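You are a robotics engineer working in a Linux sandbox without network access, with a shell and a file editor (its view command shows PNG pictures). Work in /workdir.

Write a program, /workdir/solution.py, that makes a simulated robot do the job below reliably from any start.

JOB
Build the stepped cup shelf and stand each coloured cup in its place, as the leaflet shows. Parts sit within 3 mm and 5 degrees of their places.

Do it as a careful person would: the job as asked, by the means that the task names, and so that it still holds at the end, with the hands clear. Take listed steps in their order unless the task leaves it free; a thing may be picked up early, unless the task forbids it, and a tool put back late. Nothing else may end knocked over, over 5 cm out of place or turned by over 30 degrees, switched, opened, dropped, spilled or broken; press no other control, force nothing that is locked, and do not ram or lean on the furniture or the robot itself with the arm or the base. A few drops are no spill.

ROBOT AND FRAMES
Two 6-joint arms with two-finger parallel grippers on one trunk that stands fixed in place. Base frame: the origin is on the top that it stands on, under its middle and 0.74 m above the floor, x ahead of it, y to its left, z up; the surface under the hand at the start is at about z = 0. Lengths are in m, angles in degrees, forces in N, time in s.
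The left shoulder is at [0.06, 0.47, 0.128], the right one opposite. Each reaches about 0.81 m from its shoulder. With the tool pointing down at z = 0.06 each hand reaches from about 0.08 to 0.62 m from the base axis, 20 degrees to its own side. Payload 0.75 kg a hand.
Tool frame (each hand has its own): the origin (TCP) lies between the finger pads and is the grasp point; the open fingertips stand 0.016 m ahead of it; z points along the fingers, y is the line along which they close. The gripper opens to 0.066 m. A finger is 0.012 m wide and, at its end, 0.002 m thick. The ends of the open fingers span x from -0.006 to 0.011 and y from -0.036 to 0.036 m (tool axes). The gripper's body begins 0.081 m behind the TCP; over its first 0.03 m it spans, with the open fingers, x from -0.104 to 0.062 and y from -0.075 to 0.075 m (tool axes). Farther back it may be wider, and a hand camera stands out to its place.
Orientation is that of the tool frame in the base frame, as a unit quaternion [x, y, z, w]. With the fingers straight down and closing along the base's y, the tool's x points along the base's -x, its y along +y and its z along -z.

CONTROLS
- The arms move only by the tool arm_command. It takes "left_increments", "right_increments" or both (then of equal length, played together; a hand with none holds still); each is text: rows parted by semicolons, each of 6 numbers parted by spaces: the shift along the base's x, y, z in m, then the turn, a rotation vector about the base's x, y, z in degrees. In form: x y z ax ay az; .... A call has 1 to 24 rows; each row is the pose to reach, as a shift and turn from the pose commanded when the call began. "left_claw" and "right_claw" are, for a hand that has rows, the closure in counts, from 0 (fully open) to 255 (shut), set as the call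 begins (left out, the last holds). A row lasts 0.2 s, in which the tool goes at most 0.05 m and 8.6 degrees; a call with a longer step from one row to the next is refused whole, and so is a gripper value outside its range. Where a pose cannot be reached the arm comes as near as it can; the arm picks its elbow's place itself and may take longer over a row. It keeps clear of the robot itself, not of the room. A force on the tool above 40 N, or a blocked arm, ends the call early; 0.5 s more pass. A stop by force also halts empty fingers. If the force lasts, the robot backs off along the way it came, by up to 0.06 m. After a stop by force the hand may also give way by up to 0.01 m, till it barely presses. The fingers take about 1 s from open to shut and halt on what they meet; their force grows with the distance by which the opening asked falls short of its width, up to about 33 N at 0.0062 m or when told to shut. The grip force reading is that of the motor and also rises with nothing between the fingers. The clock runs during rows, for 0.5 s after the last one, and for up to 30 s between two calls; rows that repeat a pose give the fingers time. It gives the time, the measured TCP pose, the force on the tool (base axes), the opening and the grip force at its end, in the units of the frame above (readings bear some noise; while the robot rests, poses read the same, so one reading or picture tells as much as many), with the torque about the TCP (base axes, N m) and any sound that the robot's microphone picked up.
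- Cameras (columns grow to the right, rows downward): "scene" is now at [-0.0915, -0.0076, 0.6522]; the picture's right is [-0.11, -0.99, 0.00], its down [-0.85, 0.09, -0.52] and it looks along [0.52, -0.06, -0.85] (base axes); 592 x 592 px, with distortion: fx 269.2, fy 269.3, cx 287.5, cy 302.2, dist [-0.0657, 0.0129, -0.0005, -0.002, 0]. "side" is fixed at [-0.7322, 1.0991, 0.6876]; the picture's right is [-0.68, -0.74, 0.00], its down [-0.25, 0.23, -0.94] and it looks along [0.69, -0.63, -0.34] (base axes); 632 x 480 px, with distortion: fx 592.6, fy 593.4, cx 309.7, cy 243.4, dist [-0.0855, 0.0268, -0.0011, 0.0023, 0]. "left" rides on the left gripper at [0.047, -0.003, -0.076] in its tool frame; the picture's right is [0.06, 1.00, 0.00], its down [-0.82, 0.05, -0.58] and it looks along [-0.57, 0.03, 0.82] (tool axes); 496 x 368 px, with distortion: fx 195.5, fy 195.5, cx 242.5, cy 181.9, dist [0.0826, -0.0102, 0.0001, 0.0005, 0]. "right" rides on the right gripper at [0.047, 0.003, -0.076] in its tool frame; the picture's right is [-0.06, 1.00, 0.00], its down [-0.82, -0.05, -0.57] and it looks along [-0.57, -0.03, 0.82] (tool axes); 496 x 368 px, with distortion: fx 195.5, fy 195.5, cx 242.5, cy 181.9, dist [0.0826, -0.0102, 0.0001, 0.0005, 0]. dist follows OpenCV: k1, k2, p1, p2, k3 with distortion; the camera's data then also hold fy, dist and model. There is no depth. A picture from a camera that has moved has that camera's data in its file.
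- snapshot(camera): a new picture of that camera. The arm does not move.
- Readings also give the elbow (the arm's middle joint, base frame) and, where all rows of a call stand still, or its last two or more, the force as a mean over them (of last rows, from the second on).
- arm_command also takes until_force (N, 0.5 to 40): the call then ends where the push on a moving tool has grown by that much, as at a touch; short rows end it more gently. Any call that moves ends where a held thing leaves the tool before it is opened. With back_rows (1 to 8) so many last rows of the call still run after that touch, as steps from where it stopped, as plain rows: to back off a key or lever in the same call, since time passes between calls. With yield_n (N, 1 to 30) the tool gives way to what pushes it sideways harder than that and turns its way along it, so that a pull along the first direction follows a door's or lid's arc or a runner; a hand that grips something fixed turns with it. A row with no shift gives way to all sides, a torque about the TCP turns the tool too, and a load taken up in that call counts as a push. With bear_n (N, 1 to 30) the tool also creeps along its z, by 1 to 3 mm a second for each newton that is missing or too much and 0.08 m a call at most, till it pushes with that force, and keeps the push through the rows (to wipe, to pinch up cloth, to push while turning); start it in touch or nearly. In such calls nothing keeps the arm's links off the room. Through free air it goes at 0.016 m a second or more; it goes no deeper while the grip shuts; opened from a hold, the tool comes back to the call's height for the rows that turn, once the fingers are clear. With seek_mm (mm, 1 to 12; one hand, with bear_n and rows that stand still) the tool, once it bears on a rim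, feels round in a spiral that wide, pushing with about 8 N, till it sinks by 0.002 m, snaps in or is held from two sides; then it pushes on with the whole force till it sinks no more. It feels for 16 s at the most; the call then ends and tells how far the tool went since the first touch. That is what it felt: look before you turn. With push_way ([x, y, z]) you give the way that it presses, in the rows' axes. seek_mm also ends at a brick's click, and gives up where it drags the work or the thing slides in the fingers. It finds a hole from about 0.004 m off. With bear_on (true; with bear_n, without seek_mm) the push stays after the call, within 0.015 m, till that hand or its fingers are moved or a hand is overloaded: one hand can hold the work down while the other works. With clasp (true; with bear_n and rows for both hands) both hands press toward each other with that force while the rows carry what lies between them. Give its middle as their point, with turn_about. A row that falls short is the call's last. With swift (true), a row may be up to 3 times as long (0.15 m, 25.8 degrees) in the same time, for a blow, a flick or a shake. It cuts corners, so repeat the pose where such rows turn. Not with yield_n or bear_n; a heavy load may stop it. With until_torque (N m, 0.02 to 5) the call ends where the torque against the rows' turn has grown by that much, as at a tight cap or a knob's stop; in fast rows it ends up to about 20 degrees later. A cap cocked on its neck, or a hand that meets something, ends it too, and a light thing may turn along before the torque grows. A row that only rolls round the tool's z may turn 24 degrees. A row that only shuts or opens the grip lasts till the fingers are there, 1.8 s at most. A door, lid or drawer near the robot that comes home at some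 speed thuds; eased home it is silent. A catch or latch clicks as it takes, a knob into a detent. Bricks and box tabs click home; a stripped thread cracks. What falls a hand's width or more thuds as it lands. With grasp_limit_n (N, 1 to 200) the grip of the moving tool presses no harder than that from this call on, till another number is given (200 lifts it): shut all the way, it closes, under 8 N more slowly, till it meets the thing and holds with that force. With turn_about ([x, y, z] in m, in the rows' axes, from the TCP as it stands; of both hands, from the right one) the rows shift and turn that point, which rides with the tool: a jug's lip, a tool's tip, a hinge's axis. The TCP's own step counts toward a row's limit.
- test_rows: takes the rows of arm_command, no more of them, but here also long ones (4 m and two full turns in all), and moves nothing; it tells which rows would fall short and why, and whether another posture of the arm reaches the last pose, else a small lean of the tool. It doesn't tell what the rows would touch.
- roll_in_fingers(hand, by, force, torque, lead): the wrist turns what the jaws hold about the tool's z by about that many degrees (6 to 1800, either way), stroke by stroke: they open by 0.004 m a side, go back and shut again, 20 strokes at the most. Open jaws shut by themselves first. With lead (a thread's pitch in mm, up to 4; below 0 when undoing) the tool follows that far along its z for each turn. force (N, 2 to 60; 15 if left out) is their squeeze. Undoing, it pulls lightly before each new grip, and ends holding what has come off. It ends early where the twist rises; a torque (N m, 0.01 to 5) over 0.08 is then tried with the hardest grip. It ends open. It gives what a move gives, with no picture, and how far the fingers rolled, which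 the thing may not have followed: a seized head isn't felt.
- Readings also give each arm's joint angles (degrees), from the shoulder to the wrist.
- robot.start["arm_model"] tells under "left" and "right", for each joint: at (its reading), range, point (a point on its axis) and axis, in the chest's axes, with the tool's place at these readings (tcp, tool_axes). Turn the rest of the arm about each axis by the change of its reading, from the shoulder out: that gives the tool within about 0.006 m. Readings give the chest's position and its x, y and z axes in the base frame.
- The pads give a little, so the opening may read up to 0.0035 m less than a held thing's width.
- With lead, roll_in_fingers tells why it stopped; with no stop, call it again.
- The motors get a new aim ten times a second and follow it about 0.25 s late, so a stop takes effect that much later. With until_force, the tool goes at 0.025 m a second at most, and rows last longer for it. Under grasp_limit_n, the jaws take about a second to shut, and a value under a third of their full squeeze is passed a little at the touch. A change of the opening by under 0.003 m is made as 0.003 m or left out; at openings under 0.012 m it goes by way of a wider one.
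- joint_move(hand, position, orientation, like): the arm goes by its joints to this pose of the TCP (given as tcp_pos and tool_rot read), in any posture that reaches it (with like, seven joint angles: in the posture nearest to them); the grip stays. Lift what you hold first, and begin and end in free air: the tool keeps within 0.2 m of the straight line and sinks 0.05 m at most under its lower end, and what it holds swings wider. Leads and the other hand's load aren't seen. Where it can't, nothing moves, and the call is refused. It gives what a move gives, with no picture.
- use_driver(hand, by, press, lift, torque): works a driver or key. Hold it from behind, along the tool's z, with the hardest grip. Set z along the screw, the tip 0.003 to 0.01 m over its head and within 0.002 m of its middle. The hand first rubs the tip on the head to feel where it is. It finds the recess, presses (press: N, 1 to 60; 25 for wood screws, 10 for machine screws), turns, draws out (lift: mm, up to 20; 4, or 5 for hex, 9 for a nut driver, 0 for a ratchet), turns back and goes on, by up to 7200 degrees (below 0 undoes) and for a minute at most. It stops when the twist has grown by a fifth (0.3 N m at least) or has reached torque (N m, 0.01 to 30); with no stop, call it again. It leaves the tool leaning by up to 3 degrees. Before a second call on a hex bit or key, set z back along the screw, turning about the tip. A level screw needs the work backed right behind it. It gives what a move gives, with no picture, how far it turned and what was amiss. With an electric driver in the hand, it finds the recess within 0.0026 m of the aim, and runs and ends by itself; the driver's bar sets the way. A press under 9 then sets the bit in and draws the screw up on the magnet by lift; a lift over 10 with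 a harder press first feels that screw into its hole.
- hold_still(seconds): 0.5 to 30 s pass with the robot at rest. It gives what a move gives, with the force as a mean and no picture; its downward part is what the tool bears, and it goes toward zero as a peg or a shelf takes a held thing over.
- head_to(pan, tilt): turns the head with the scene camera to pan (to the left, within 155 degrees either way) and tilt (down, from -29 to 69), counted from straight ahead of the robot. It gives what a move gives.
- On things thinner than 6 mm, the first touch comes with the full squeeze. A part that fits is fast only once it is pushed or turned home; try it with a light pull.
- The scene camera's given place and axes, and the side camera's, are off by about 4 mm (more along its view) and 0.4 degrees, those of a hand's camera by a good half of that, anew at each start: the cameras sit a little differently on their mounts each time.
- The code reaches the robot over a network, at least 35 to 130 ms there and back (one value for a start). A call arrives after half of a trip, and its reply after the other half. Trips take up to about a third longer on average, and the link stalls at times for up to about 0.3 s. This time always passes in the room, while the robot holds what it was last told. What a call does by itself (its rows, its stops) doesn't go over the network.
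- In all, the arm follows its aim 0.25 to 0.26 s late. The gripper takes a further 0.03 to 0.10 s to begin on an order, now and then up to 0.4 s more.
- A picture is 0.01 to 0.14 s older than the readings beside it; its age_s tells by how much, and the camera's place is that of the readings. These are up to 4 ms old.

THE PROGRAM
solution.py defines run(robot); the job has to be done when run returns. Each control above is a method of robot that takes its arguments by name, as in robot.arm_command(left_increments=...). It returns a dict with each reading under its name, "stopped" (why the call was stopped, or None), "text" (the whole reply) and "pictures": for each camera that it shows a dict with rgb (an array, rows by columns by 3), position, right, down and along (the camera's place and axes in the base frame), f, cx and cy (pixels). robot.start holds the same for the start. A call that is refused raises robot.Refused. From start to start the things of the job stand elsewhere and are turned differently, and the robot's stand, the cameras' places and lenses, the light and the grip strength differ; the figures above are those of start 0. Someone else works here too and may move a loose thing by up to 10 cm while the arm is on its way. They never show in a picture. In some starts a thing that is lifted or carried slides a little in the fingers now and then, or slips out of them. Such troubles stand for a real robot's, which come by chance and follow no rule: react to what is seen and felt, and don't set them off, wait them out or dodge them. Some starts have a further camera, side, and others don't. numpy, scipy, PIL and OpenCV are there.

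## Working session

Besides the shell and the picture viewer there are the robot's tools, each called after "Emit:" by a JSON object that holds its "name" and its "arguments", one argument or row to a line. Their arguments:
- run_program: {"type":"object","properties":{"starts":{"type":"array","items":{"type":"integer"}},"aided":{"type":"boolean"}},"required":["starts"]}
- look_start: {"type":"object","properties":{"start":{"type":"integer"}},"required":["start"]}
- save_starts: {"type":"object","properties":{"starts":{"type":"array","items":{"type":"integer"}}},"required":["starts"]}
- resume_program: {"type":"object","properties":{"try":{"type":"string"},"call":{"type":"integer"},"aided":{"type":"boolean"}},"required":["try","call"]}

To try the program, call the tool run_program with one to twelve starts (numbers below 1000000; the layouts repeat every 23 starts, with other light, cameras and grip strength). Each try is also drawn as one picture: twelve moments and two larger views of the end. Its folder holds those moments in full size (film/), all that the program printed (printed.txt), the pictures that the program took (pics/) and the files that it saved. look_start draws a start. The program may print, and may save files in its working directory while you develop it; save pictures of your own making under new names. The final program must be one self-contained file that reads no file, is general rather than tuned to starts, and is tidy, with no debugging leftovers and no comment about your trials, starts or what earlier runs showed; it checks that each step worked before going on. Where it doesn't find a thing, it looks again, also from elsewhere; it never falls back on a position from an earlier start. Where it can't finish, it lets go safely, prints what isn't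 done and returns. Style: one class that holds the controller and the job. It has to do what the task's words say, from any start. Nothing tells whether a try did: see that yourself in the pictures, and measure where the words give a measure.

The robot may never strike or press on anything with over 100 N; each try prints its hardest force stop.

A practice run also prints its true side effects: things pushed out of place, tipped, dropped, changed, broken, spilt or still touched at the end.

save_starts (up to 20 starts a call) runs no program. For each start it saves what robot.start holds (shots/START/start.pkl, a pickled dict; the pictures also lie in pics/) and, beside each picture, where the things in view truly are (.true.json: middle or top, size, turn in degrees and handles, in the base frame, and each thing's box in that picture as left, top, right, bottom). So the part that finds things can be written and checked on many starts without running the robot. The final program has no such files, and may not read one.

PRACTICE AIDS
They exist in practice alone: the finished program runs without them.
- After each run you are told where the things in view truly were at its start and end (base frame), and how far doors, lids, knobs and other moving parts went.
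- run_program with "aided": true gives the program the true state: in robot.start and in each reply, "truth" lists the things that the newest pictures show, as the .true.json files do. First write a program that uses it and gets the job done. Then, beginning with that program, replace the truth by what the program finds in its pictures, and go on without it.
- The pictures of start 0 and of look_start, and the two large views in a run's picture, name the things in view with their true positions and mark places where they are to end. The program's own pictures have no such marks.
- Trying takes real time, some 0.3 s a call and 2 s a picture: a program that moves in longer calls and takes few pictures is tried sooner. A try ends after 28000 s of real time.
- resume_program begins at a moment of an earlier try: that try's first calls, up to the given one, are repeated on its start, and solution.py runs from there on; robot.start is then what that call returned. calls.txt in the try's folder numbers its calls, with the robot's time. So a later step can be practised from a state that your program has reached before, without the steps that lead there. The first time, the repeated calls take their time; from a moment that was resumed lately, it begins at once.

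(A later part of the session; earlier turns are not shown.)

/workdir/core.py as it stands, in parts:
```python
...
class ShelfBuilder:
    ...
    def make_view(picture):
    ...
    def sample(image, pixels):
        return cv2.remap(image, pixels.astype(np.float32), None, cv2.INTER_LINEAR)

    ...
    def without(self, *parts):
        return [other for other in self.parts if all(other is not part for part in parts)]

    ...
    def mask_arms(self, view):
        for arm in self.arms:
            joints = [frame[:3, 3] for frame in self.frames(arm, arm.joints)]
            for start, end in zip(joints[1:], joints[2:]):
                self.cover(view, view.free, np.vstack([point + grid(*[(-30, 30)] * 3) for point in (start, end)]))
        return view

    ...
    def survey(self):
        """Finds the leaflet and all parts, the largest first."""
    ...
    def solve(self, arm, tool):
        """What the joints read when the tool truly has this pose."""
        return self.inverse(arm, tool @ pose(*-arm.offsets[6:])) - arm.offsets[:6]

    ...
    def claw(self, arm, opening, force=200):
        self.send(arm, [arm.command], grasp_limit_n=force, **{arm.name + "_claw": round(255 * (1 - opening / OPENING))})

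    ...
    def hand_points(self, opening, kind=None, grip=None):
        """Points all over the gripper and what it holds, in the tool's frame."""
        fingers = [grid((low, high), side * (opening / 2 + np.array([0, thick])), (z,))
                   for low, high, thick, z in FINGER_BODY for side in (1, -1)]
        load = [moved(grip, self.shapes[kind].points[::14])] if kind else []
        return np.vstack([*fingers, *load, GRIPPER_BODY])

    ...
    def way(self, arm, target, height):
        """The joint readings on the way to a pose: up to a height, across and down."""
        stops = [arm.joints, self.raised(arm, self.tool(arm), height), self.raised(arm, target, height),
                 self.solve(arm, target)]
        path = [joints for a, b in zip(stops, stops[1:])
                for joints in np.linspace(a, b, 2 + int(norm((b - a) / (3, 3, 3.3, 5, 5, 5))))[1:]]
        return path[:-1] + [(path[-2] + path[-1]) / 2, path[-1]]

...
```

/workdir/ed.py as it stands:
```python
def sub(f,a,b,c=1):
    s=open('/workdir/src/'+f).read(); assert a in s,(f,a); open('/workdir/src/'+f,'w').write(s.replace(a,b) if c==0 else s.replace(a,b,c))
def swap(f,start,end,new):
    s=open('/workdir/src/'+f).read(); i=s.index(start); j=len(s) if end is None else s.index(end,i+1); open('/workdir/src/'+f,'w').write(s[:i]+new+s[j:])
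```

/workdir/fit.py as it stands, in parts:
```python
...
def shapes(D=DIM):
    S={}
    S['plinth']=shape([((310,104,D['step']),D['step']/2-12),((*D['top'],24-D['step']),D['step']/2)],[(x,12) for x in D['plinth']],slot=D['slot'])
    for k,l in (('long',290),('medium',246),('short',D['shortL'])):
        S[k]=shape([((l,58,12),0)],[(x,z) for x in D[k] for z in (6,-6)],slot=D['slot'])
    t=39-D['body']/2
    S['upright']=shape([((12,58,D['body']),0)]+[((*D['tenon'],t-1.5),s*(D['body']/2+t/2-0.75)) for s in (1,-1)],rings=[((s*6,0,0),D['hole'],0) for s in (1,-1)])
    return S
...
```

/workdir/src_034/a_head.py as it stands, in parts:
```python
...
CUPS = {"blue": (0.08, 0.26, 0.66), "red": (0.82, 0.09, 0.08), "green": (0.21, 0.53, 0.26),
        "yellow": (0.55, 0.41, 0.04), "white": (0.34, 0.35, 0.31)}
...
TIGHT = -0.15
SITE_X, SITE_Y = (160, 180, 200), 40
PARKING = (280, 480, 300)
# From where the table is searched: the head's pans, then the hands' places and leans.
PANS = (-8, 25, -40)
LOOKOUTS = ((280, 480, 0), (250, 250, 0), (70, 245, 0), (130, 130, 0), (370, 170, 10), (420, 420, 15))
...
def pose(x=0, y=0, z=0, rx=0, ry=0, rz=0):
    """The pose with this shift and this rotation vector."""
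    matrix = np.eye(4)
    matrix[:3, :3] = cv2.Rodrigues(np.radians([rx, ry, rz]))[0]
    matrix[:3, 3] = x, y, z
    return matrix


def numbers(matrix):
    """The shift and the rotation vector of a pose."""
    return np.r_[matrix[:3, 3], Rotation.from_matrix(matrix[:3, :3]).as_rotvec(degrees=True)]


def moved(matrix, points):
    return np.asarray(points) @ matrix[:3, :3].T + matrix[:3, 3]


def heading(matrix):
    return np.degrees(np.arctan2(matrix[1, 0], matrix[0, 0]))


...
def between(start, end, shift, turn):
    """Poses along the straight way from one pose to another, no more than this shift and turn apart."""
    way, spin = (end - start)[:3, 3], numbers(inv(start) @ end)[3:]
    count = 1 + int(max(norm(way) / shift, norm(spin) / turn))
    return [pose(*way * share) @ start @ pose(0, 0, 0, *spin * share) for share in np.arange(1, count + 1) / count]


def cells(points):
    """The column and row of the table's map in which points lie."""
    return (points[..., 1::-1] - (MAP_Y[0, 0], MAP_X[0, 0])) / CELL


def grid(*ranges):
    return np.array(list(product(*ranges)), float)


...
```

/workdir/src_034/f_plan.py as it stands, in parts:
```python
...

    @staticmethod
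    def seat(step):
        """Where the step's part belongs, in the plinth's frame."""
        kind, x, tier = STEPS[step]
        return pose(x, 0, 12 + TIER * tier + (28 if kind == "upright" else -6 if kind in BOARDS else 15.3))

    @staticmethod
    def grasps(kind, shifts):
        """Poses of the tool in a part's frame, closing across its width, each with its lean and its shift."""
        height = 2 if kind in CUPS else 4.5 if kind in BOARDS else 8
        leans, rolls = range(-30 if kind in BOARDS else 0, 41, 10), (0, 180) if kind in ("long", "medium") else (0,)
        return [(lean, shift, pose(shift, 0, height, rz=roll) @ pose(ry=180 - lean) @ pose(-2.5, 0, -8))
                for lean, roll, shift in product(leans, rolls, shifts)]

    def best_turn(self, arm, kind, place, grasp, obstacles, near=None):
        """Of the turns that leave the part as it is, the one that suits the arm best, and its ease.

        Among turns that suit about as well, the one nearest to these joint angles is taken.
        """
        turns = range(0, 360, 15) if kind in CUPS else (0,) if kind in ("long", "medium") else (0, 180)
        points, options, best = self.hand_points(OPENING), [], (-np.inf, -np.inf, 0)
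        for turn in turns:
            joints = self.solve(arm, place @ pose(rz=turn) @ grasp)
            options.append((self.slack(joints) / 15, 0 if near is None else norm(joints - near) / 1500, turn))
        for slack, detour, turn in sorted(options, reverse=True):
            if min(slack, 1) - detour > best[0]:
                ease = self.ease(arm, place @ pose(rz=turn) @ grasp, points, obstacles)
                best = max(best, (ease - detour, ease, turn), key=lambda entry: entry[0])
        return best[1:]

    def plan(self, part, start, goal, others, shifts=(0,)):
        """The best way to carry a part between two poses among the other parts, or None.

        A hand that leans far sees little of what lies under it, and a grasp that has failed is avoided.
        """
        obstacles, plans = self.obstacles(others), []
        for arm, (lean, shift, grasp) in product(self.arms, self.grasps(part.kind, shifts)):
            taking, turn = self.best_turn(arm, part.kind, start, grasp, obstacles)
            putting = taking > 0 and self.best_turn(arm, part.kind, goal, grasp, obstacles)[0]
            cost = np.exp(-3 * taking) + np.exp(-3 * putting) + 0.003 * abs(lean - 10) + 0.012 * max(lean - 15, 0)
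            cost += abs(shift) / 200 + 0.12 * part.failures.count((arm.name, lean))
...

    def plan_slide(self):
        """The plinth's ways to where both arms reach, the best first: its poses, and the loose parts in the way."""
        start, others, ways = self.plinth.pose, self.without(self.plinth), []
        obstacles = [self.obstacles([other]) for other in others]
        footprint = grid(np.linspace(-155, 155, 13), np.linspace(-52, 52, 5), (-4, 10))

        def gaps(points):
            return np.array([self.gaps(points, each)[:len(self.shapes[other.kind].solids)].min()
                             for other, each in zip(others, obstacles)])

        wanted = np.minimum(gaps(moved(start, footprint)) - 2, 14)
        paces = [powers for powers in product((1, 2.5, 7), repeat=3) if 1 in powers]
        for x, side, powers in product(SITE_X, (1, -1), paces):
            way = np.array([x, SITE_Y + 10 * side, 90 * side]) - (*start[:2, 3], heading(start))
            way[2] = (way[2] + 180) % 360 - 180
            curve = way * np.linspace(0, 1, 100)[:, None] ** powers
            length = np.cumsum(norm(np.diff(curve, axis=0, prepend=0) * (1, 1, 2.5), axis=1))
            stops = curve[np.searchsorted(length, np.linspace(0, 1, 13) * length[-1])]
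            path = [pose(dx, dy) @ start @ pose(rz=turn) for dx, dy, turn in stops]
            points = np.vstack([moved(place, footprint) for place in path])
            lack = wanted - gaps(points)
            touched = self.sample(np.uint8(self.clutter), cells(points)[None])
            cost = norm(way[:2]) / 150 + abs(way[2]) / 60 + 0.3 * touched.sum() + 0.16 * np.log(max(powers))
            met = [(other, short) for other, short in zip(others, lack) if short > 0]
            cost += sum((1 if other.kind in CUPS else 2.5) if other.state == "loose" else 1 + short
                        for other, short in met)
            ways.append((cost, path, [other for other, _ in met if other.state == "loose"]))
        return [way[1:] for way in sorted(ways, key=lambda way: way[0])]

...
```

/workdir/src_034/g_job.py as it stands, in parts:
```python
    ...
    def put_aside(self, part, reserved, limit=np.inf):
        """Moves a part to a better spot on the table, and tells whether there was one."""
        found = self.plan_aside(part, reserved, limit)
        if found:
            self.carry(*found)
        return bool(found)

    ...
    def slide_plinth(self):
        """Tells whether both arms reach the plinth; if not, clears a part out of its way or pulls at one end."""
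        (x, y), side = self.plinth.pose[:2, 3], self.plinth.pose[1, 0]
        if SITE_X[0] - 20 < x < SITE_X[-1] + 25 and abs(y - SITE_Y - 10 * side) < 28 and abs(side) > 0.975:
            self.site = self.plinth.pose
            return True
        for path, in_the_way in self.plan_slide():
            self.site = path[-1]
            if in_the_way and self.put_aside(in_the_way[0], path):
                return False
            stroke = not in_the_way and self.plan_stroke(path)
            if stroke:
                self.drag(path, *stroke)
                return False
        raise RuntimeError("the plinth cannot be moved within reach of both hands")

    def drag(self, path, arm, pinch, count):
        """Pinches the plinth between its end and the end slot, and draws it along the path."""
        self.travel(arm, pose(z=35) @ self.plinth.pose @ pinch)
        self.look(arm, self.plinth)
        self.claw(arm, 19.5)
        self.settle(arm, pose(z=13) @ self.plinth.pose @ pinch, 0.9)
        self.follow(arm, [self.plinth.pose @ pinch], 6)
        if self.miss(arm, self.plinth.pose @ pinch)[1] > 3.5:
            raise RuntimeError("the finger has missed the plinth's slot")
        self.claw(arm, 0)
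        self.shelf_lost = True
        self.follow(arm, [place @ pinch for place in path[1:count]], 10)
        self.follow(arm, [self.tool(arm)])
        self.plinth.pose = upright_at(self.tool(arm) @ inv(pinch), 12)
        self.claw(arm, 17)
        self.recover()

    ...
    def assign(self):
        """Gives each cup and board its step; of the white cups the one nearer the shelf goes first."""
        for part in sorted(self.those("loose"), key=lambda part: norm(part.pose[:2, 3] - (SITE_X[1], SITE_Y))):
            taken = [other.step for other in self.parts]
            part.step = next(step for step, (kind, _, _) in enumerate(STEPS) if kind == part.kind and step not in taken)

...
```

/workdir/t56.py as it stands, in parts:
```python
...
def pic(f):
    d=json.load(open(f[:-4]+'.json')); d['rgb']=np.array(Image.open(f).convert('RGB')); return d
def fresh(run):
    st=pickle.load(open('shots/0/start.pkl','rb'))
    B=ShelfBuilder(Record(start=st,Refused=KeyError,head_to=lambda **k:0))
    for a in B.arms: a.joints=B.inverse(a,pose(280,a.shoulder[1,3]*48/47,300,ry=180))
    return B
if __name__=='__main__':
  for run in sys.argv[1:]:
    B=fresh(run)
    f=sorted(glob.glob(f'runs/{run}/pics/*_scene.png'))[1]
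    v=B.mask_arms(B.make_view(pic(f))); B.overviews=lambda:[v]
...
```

```bash
cd /workdir && export OMP_NUM_THREADS=1 OPENBLAS_NUM_THREADS=1 && cp core.py core_old.py && cat > e1.py <<'E'
from ed import *
sub('a_head.py','SITE_X, SITE_Y = (160, 180, 200), 40\n','''SITE_X, SITE_Y = (160, 180, 200), 40
# Where the plinth is pinched, and how far its other end can be steered aside for each mm that it runs ahead.
PINCH, STEER = 143.25, 0.65
''')
swap('f_plan.py','    def plan_slide(self):',None,'''    @staticmethod
    def trail(aims, end):
        """The poses that the plinth takes when one end is led through these; the other follows much like a trailer."""
        path, lead = [aims[0]], pose(PINCH * end)
        for aim in aims[1:]:
            ahead, aside, *_, turn = numbers(inv(path[-1] @ lead) @ aim @ lead)
            limits = np.degrees((end * aside + STEER * abs(ahead) * np.array([-1, 1])) / (2 * PINCH))
            path.append(path[-1] @ lead @ pose(ahead, aside, rz=np.clip(turn, *limits)) @ inv(lead))
        return path

    def plan_slide(self):
        """The plinth's ways to where both arms reach, each with the end that leads and the loose parts in the way."""
        start, others, ways = self.plinth.pose, self.without(self.plinth), []
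        obstacles = [self.obstacles([other]) for other in others]
        footprint = grid(np.linspace(-155, 155, 13), np.linspace(-52, 52, 5), (-4, 10))

        def gaps(points):
            return np.array([self.gaps(points, each)[:len(self.shapes[other.kind].solids)].min()
                             for other, each in zip(others, obstacles)])

        wanted = np.minimum(gaps(moved(start, footprint)) - 2, 14)
        paces = [powers for powers in product((1, 2.5, 7), repeat=3) if 1 in powers]
        for x, side, powers, end in product(SITE_X, (1, -1), paces, (1, -1)):
            change = np.array([x, SITE_Y + 10 * side, 90 * side]) - (*start[:2, 3], heading(start))
            change[2] = (change[2] + 180) % 360 - 180
            curve = change * np.linspace(0, 1, 100)[:, None] ** powers
            length = np.cumsum(norm(np.diff(curve, axis=0, prepend=0) * (1, 1, 2.5), axis=1))
            stops = curve[np.searchsorted(length, np.linspace(0, 1, 13) * length[-1])]
            aims = [pose(dx, dy) @ start @ pose(rz=turn) for dx, dy, turn in stops]
            path = self.trail(aims, end)
            # What the trailing end still lacks is left to another stroke, which needs room too.
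            sweep = path + between(path[-1], aims[-1], 25, 5)
            points = np.vstack([moved(place, footprint) for place in sweep])
            met = [(other, short) for other, short in zip(others, wanted - gaps(points)) if short > 0]
            touched = self.sample(np.uint8(self.clutter), cells(points)[None])
            left = [norm(moved(place - aims[-1], grid((-PINCH, PINCH), (0,), (0,))), axis=1).sum() for place in path]
            cost = norm(change[:2]) / 150 + abs(change[2]) / 60 + 0.3 * touched.sum() + 0.16 * np.log(max(powers))
            cost += sum((1 if other.kind in CUPS else 2.5) if other.state == "loose" else 1 + short
                        for other, short in met)
            ways.append(Record(cost=cost + left[-1] / 120, end=end, path=path, sweep=sweep, left=left, arm=None,
                               blocking=[other for other, _ in met if other.state == "loose"]))
        return ways

    def plan_stroke(self, way):
        """Gives a way the arm and the pinch that follow it farthest, and tells whether that is any headway."""
        obstacles, points, strokes = self.obstacles(self.without(self.plinth, *way.blocking)), self.hand_points(20), []
        for arm, roll, lean in product(self.arms, (90, -90), (0, 15, -15)):
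            pinch = pose(PINCH * way.end, 0, 5.5, rz=roll) @ pose(ry=180 - lean) @ pose(-3, 0, -16)
            eases, before = [], self.solve(arm, way.path[0] @ pinch)
            for place in way.path:
                ease, joints = self.ease(arm, place @ pinch, points, obstacles), self.solve(arm, place @ pinch)
                if ease < 0.15 or np.abs(joints - before).max() > 60:
                    break
                eases, before = eases + [ease], joints
            strokes.append((len(eases) + min(eases, default=0) - abs(lean) / 15, arm, pinch, max(len(eases), 1)))
        _, way.arm, way.pinch, count = max(strokes, key=lambda stroke: stroke[0])
        way.path, way.cost = way.path[:count], way.cost + (way.left[count - 1] - way.left[-1]) / 120
        return way.left[count - 1] < way.left[0] - 20

''')
swap('g_job.py','        for path, in_the_way in self.plan_slide():','        """Pinches the plinth','''        ways = self.plan_slide()
        while ways:
            way, *ways = sorted(ways, key=lambda way: way.cost)
            self.site = way.sweep[-1]
            if not way.arm:
                ways += [way] if self.plan_stroke(way) else []
            elif not way.blocking:
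                self.drag(way.arm, way.pinch, way.path)
                return False
            elif self.put_aside(way.blocking[0], way.sweep):
                return False
        raise RuntimeError("the plinth cannot be moved within reach of both hands")

    def drag(self, arm, pinch, path):
''')
sub('g_job.py','for place in path[1:count]], 10)','for place in path[1:]], 10)')
sub('g_job.py','        self.claw(arm, 17)\n','        self.claw(arm, arm.width + 3.5)\n')
E
python3 e1.py && cat > t83.py <<'E'
# offline: the plinth's slide on surveyed layouts, with the fitted twist model
from t56 import *
import copy, core_old
def slide(B,path,a):
    P=B.plinth.pose; out=[P]; lead=pose(a); sg=np.sign(a); tw=0
    aims=[q for p,r in zip(path,path[1:]) for q in between(p,r,5,2)]
    for aim in aims:
        u,w,*_,want=numbers(inv(P@lead)@aim@lead); want=np.radians(want)
        turns=np.linspace(want,w/(sg*298),200); vy=w-sg*298*turns
        t=turns[np.argmax(np.abs(vy/(np.hypot(u,vy)+1e-9))<=0.6+0.02*np.abs(np.degrees(want-turns)))]
        P=P@lead@pose(u,w,rz=np.degrees(t))@inv(lead); out.append(P); tw=max(tw,abs(np.degrees(want-t)))
    return out,tw
def play(B):
    ev=[]; foot=grid(np.linspace(-155,155,32),np.linspace(-52,52,11),(-4,10))
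    def carry(plan,spot): plan.part.pose=spot; ev.append(plan.part.kind[0] if plan.part.kind in CUPS else plan.part.kind[0].upper())
    def drag(*a):
        if isinstance(a[0],list): path,arm,pinch,count=a; path=path[:count]
        else: arm,pinch,path=a
        out,tw=slide(B,path,143*np.sign(pinch[0,3]))
        pts=np.vstack([moved(p,foot) for p in out]); oth=B.without(B.plinth)
        g=[(B.gaps(pts,B.obstacles([o]))[:len(B.shapes[o.kind].solids)].min(),o.kind) for o in oth]; g=min(g)
        ev.append('%s%d(tw%.0f %s)'%(arm.name[0].upper()+'>',len(path),tw,'HIT %s %.0f'%(g[1],g[0]) if g[0]<2 else '')); B.plinth.pose=out[-1]
    B.carry,B.drag,B.permitted=carry,drag,lambda arm,tool,m:norm((arm.shoulder-tool)[:2,3])>185+m
    try:
        for _ in range(14):
            if B.slide_plinth(): return ' '.join(ev).replace(' )',')')+' => %.0f %.0f %.0f'%tuple(numbers(B.plinth.pose)[[0,1,5]])
    except RuntimeError as e: return ' '.join(ev)+' FAIL'
    return ' '.join(ev)+' LOOP'
def load(run):
    f=f'/tmp/sv_{run}.pkl'; B=fresh(run)
    if not os.path.exists(f):
        F=sorted(glob.glob(f'runs/{run}/pics/*_scene.png'))[1:]
        B.overviews=lambda:(B.mask_arms(B.make_view(pic(f))) for f in F); B.survey(); B.assign()
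        pickle.dump({k:getattr(B,k) for k in('parts','plinth','rack','walls','table','bare','clutter')},open(f,'wb'))
    B.__dict__.update(pickle.load(open(f,'rb'))); return B
RUNS=sorted((d[5:] for d in glob.glob('runs/03[45]*')),key=lambda r:int(r[9:])%23)
if __name__=='__main__':
  for run in RUNS[int(sys.argv[1])::2]:
    o='%2d'%(int(run[9:])%23)
    for old in ((1,0) if len(sys.argv)>2 else (0,)):
        B=load(run); t=time.time()
        if old: B.__class__=core_old.ShelfBuilder
        o+=(' old ' if old else '\n   new ')+play(B)+' %.0fs'%(time.time()-t)
    print(o,flush=True)
E
(timeout 570 python3 t83.py 0 both > /tmp/o0 2>&1 & timeout 570 python3 t83.py 1 both > /tmp/o1 2>&1; wait); cat /tmp/o0 /tmp/o1
```

```text
 0 old w L>13(tw20) => 208 33 -79 2s
   new g w L>13(tw1) R>13(tw0) => 199 30 -90 13s
 2 old S b y L>13(tw9) => 212 30 -85 5s
   new S b y L>13(tw0) => 225 32 -80 17s
 4 old r w L>13(tw16) => 177 31 -83 4s
   new b r w L>13(tw0) R>13(tw0) => 199 30 -90 19s
 6 old y w R>13(tw15 HIT post -6) L>13(tw8) => 179 31 -82 5s
   new S y w R>13(tw1 HIT post -12) L>13(tw0) => 181 30 -90 22s
 8 old L y L>13(tw20 HIT red -8) R>13(tw0 HIT red -8) => 199 50 90 5s
   new L y w R>13(tw1) L>13(tw0) => 181 50 90 17s
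10 old g y w L>13(tw8) => 180 30 -90 5s
   new g y w L>13(tw0) => 200 30 -90 15s
12 old y L>13(tw0) => 160 50 90 2s
   new y L>13(tw0) => 160 50 90 7s
13 old g R>13(tw17 HIT post -5) => 175 28 -80 2s
   new g R>11(tw1) R>13(tw1) => 173 30 -87 15s
15 old r g y L>13(tw17) R>13(tw0) => 199 50 90 9s
   new r g y R>13(tw0) L>13(tw0) => 199 50 90 27s
17 old b R>13(tw11) L>13(tw0) => 199 30 -90 4s
   new b R>13(tw0) L>13(tw0) => 199 30 -90 11s
19 old g L>13(tw19) R>13(tw0) => 199 50 90 3s
   new g L>13(tw1) R>13(tw0) => 199 50 90 10s
21 old S w R>13(tw13) L>13(tw0) => 199 30 -90 4s
   new S w R>13(tw0) L>13(tw0) => 199 30 -90 13s
 1 old L w L>13(tw9) => 224 32 -81 4s
   new L w L>13(tw0) R>13(tw0) => 199 30 -90 15s
 3 old S b L>13(tw12) R>13(tw0) => 199 30 -90 7s
   new S b L>13(tw0) R>13(tw0) => 199 30 -90 17s
 5 old b L>13(tw7) => 180 50 90 2s
   new b L>13(tw1) => 180 50 90 7s
 7 old L r w w L>13(tw13) => 205 30 -88 11s
   new L r w w L>13(tw0) R>13(tw0) => 159 30 -90 23s
 9 old L>13(tw5) => 184 30 -88 1s
   new L>13(tw0) => 200 30 -90 4s
11 old g y L>13(tw0) => 180 50 90 6s
   new g y L>13(tw0) => 180 50 90 13s
13 old g R>13(tw19 HIT post -10) L>13(tw8) => 179 31 -82 3s
   new g L>13(tw1) R>13(tw0) => 179 30 -90 11s
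14 old S R>13(tw18) L>13(tw0) => 199 30 -90 3s
   new S R>13(tw0) L>13(tw0) => 199 30 -90 11s
16 old R>13(tw0) => 200 50 90 1s
   new R>13(tw0) => 200 50 90 3s
18 old w R>13(tw14 HIT post -19) => 168 29 -85 2s
   new g y w R>11(tw1) R>13(tw0) => 180 30 -90 30s
20 old L b y L>13(tw14) => 214 31 -84 6s
   new L b y R>13(tw0) L>13(tw0) => 180 30 -90 20s
22 old L r g y L>13(tw13) => 200 30 -90 10s
   new L r g y L>13(tw0) => 205 30 -88 21s
```

```bash
cd /workdir && ls && cmp solution.py final_035.py && echo same && diff -r src src_034 | head -300
```

```text
base.py
base2.py
cal7.pkl
core.py
core_old.py
crop.py
dev.py
e1.py
ed.py
final_035.py
fing.py
fit.py
geo.py
kin.py
leaf.py
leaf2.py
lg.sh
mk.py
mm.py
mont.py
mot.py
old_experiment.py
pics
rect1.py
rp.py
runs
shots
solution.py
src
src_014
src_015
src_017
src_019
src_025
src_027
src_028
src_031
src_034
start0
t1.py
t10.py
t11.py
t12.py
t13.py
t14.py
t15.py
t16.py
t17.py
t18.py
t19.py
t2.py
t20.py
t21.py
t22.py
t23.py
t24.py
t25.py
t26.py
t27.py
t28.py
t29.py
t3.py
t30.py
t31.py
t32.py
t33.py
t34.py
t35.py
t36.py
t37.py
t38.py
t39.py
t4.py
t40.py
t41.py
t42.py
t43.py
t44.py
t45.py
t46.py
t47.py
t48.py
t49.py
t5.py
t50.py
t51.py
t52.py
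t53.py
t54.py
t55.py
t56.py
t57.py
t58.py
t59.py
t6.py
t60.py
t61.py
t62.py
t63.py
t64.py
t65.py
t7.py
t70.py
t71.py
t72.py
t73.py
t74.py
t75.py
t76.py
t77.py
t78.py
t79.py
t8.py
t80.py
t81.py
t82.py
t83.py
t9.py
things.npz
tr.py
v
same
diff -r src/a_head.py src_034/a_head.py
47,48d46
< # Where the plinth is pinched, and how far its other end can be steered aside for each mm that it runs ahead.
< PINCH, STEER = 143.25, 0.65
diff -r src/f_plan.py src_034/f_plan.py
88,97d87
<     @staticmethod
<     def trail(aims, end):
<         """The poses that the plinth takes when one end is led through these; the other follows much like a trailer."""
<         path, lead = [aims[0]], pose(PINCH * end)
<         for aim in aims[1:]:
<             ahead, aside, *_, turn = numbers(inv(path[-1] @ lead) @ aim @ lead)
<             limits = np.degrees((end * aside + STEER * abs(ahead) * np.array([-1, 1])) / (2 * PINCH))
<             path.append(path[-1] @ lead @ pose(ahead, aside, rz=np.clip(turn, *limits)) @ inv(lead))
<         return path
< 
99c89
<         """The plinth's ways to where both arms reach, each with the end that leads and the loose parts in the way."""
---
>         """The plinth's ways to where both arms reach, the best first: its poses, and the loose parts in the way."""
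110,113c100,103
<         for x, side, powers, end in product(SITE_X, (1, -1), paces, (1, -1)):
<             change = np.array([x, SITE_Y + 10 * side, 90 * side]) - (*start[:2, 3], heading(start))
<             change[2] = (change[2] + 180) % 360 - 180
<             curve = change * np.linspace(0, 1, 100)[:, None] ** powers
---
>         for x, side, powers in product(SITE_X, (1, -1), paces):
>             way = np.array([x, SITE_Y + 10 * side, 90 * side]) - (*start[:2, 3], heading(start))
>             way[2] = (way[2] + 180) % 360 - 180
>             curve = way * np.linspace(0, 1, 100)[:, None] ** powers
116,121c106,108
<             aims = [pose(dx, dy) @ start @ pose(rz=turn) for dx, dy, turn in stops]
<             path = self.trail(aims, end)
<             # What the trailing end still lacks is left to another stroke, which needs room too.
<             sweep = path + between(path[-1], aims[-1], 25, 5)
<             points = np.vstack([moved(place, footprint) for place in sweep])
<             met = [(other, short) for other, short in zip(others, wanted - gaps(points)) if short > 0]
---
>             path = [pose(dx, dy) @ start @ pose(rz=turn) for dx, dy, turn in stops]
>             points = np.vstack([moved(place, footprint) for place in path])
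>             lack = wanted - gaps(points)
123,124c110,111
<             left = [norm(moved(place - aims[-1], grid((-PINCH, PINCH), (0,), (0,))), axis=1).sum() for place in path]
<             cost = norm(change[:2]) / 150 + abs(change[2]) / 60 + 0.3 * touched.sum() + 0.16 * np.log(max(powers))
---
>             cost = norm(way[:2]) / 150 + abs(way[2]) / 60 + 0.3 * touched.sum() + 0.16 * np.log(max(powers))
>             met = [(other, short) for other, short in zip(others, lack) if short > 0]
127,129c114,115
<             ways.append(Record(cost=cost + left[-1] / 120, end=end, path=path, sweep=sweep, left=left, arm=None,
<                                blocking=[other for other, _ in met if other.state == "loose"]))
<         return ways
---
>             ways.append((cost, path, [other for other, _ in met if other.state == "loose"]))
>         return [way[1:] for way in sorted(ways, key=lambda way: way[0])]
131,137c117,123
<     def plan_stroke(self, way):
<         """Gives a way the arm and the pinch that follow it farthest, and tells whether that is any headway."""
<         obstacles, points, strokes = self.obstacles(self.without(self.plinth, *way.blocking)), self.hand_points(20), []
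<         for arm, roll, lean in product(self.arms, (90, -90), (0, 15, -15)):
<             pinch = pose(PINCH * way.end, 0, 5.5, rz=roll) @ pose(ry=180 - lean) @ pose(-3, 0, -16)
<             eases, before = [], self.solve(arm, way.path[0] @ pinch)
<             for place in way.path:
---
>     def plan_stroke(self, path):
>         """The arm and the pinch on one of the plinth's ends with which it follows the path farthest, and how far."""
>         obstacles, points, strokes = self.obstacles(self.without(self.plinth)), self.hand_points(20), []
>         for arm, end, roll, lean in product(self.arms, (1, -1), (90, -90), (0, 15, -15)):
>             pinch = pose(143.25 * end, 0, 5.5, rz=roll) @ pose(ry=180 - lean) @ pose(-3, 0, -16)
>             eases, before = [], self.solve(arm, path[0] @ pinch)
>             for place in path:
142,145c128,132
<             strokes.append((len(eases) + min(eases, default=0) - abs(lean) / 15, arm, pinch, max(len(eases), 1)))
<         _, way.arm, way.pinch, count = max(strokes, key=lambda stroke: stroke[0])
<         way.path, way.cost = way.path[:count], way.cost + (way.left[count - 1] - way.left[-1]) / 120
<         return way.left[count - 1] < way.left[0] - 20
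---
>             pull, aside, _ = moved(inv(path[0]) @ path[-1], (143 * end, 0, 0)) - (143 * end, 0, 0)
>             merit = 0.7 * (pull * end > 0) + min(abs(aside) / 20, 3) - abs(lean) / 15
>             if len(eases) > 1:
>                 strokes.append((len(eases) + min(eases) + merit, arm, pinch, len(eases)))
>         return strokes and max(strokes, key=lambda stroke: stroke[0])[1:]
diff -r src/g_job.py src_034/g_job.py
268,275c268,270
<         ways = self.plan_slide()
<         while ways:
<             way, *ways = sorted(ways, key=lambda way: way.cost)
<             self.site = way.sweep[-1]
<             if not way.arm:
<                 ways += [way] if self.plan_stroke(way) else []
<             elif not way.blocking:
<                 self.drag(way.arm, way.pinch, way.path)
---
>         for path, in_the_way in self.plan_slide():
>             self.site = path[-1]
>             if in_the_way and self.put_aside(in_the_way[0], path):
277c272,274
<             elif self.put_aside(way.blocking[0], way.sweep):
---
>             stroke = not in_the_way and self.plan_stroke(path)
>             if stroke:
>                 self.drag(path, *stroke)
281c278
<     def drag(self, arm, pinch, path):
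---
>     def drag(self, path, arm, pinch, count):
292c289
<         self.follow(arm, [place @ pinch for place in path[1:]], 10)
---
>         self.follow(arm, [place @ pinch for place in path[1:count]], 10)
295c292
<         self.claw(arm, arm.width + 3.5)
---
>         self.claw(arm, 17)
```

```bash
cd /workdir && cat t83.py && cat mk.py && wc -l src/*
```

```text
# offline: the plinth's slide on surveyed layouts, with the fitted twist model
from t56 import *
import copy, core_old
def slide(B,path,a):
    P=B.plinth.pose; out=[P]; lead=pose(a); sg=np.sign(a); tw=0
    aims=[q for p,r in zip(path,path[1:]) for q in between(p,r,5,2)]
    for aim in aims:
        u,w,*_,want=numbers(inv(P@lead)@aim@lead); want=np.radians(want)
        turns=np.linspace(want,w/(sg*298),200); vy=w-sg*298*turns
        t=turns[np.argmax(np.abs(vy/(np.hypot(u,vy)+1e-9))<=0.6+0.02*np.abs(np.degrees(want-turns)))]
        P=P@lead@pose(u,w,rz=np.degrees(t))@inv(lead); out.append(P); tw=max(tw,abs(np.degrees(want-t)))
    return out,tw
def play(B):
    ev=[]; foot=grid(np.linspace(-155,155,32),np.linspace(-52,52,11),(-4,10))
    def carry(plan,spot): plan.part.pose=spot; ev.append(plan.part.kind[0] if plan.part.kind in CUPS else plan.part.kind[0].upper())
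    def drag(*a):
        if isinstance(a[0],list): path,arm,pinch,count=a; path=path[:count]
        else: arm,pinch,path=a
        out,tw=slide(B,path,143*np.sign(pinch[0,3]))
        pts=np.vstack([moved(p,foot) for p in out]); oth=B.without(B.plinth)
        g=[(B.gaps(pts,B.obstacles([o]))[:len(B.shapes[o.kind].solids)].min(),o.kind) for o in oth]; g=min(g)
        ev.append('%s%d(tw%.0f %s)'%(arm.name[0].upper()+'>',len(path),tw,'HIT %s %.0f'%(g[1],g[0]) if g[0]<2 else '')); B.plinth.pose=out[-1]
    B.carry,B.drag,B.permitted=carry,drag,lambda arm,tool,m:norm((arm.shoulder-tool)[:2,3])>185+m
    try:
        for _ in range(14):
            if B.slide_plinth(): return ' '.join(ev).replace(' )',')')+' => %.0f %.0f %.0f'%tuple(numbers(B.plinth.pose)[[0,1,5]])
    except RuntimeError as e: return ' '.join(ev)+' FAIL'
    return ' '.join(ev)+' LOOP'
def load(run):
    f=f'/tmp/sv_{run}.pkl'; B=fresh(run)
    if not os.path.exists(f):
        F=sorted(glob.glob(f'runs/{run}/pics/*_scene.png'))[1:]
        B.overviews=lambda:(B.mask_arms(B.make_view(pic(f))) for f in F); B.survey(); B.assign()
        pickle.dump({k:getattr(B,k) for k in('parts','plinth','rack','walls','table','bare','clutter')},open(f,'wb'))
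    B.__dict__.update(pickle.load(open(f,'rb'))); return B
RUNS=sorted((d[5:] for d in glob.glob('runs/03[45]*')),key=lambda r:int(r[9:])%23)
if __name__=='__main__':
  for run in RUNS[int(sys.argv[1])::2]:
    o='%2d'%(int(run[9:])%23)
    for old in ((1,0) if len(sys.argv)>2 else (0,)):
        B=load(run); t=time.time()
        if old: B.__class__=core_old.ShelfBuilder
        o+=(' old ' if old else '\n   new ')+play(B)+' %.0fs'%(time.time()-t)
    print(o,flush=True)
import sys,glob,base64,zlib,re
import dev
src=open('core.py').read()
if sys.argv[1:2]==['final']:
    src+=open('src/z_run.py').read()
else:
    res='None'
    if len(sys.argv)>2:
        d=glob.glob(f'runs/{sys.argv[1]}*')[0]; n=int(sys.argv[2])
        res=repr((n,base64.b64encode(zlib.compress(open(f'{d}/s{n:04d}.pkl','rb').read())).decode()))
    src+=open('src/z_dbg.py').read()+f'\nRESUME = {res}\n'
open('solution.py','w').write(src)
  147 src/a_head.py
   17 src/b_init.py
  227 src/c_vision.py
  182 src/d_survey.py
  314 src/e_arm.py
  146 src/f_plan.py
  385 src/g_job.py
  185 src/z_dbg.py
    4 src/z_run.py
 1607 total
```

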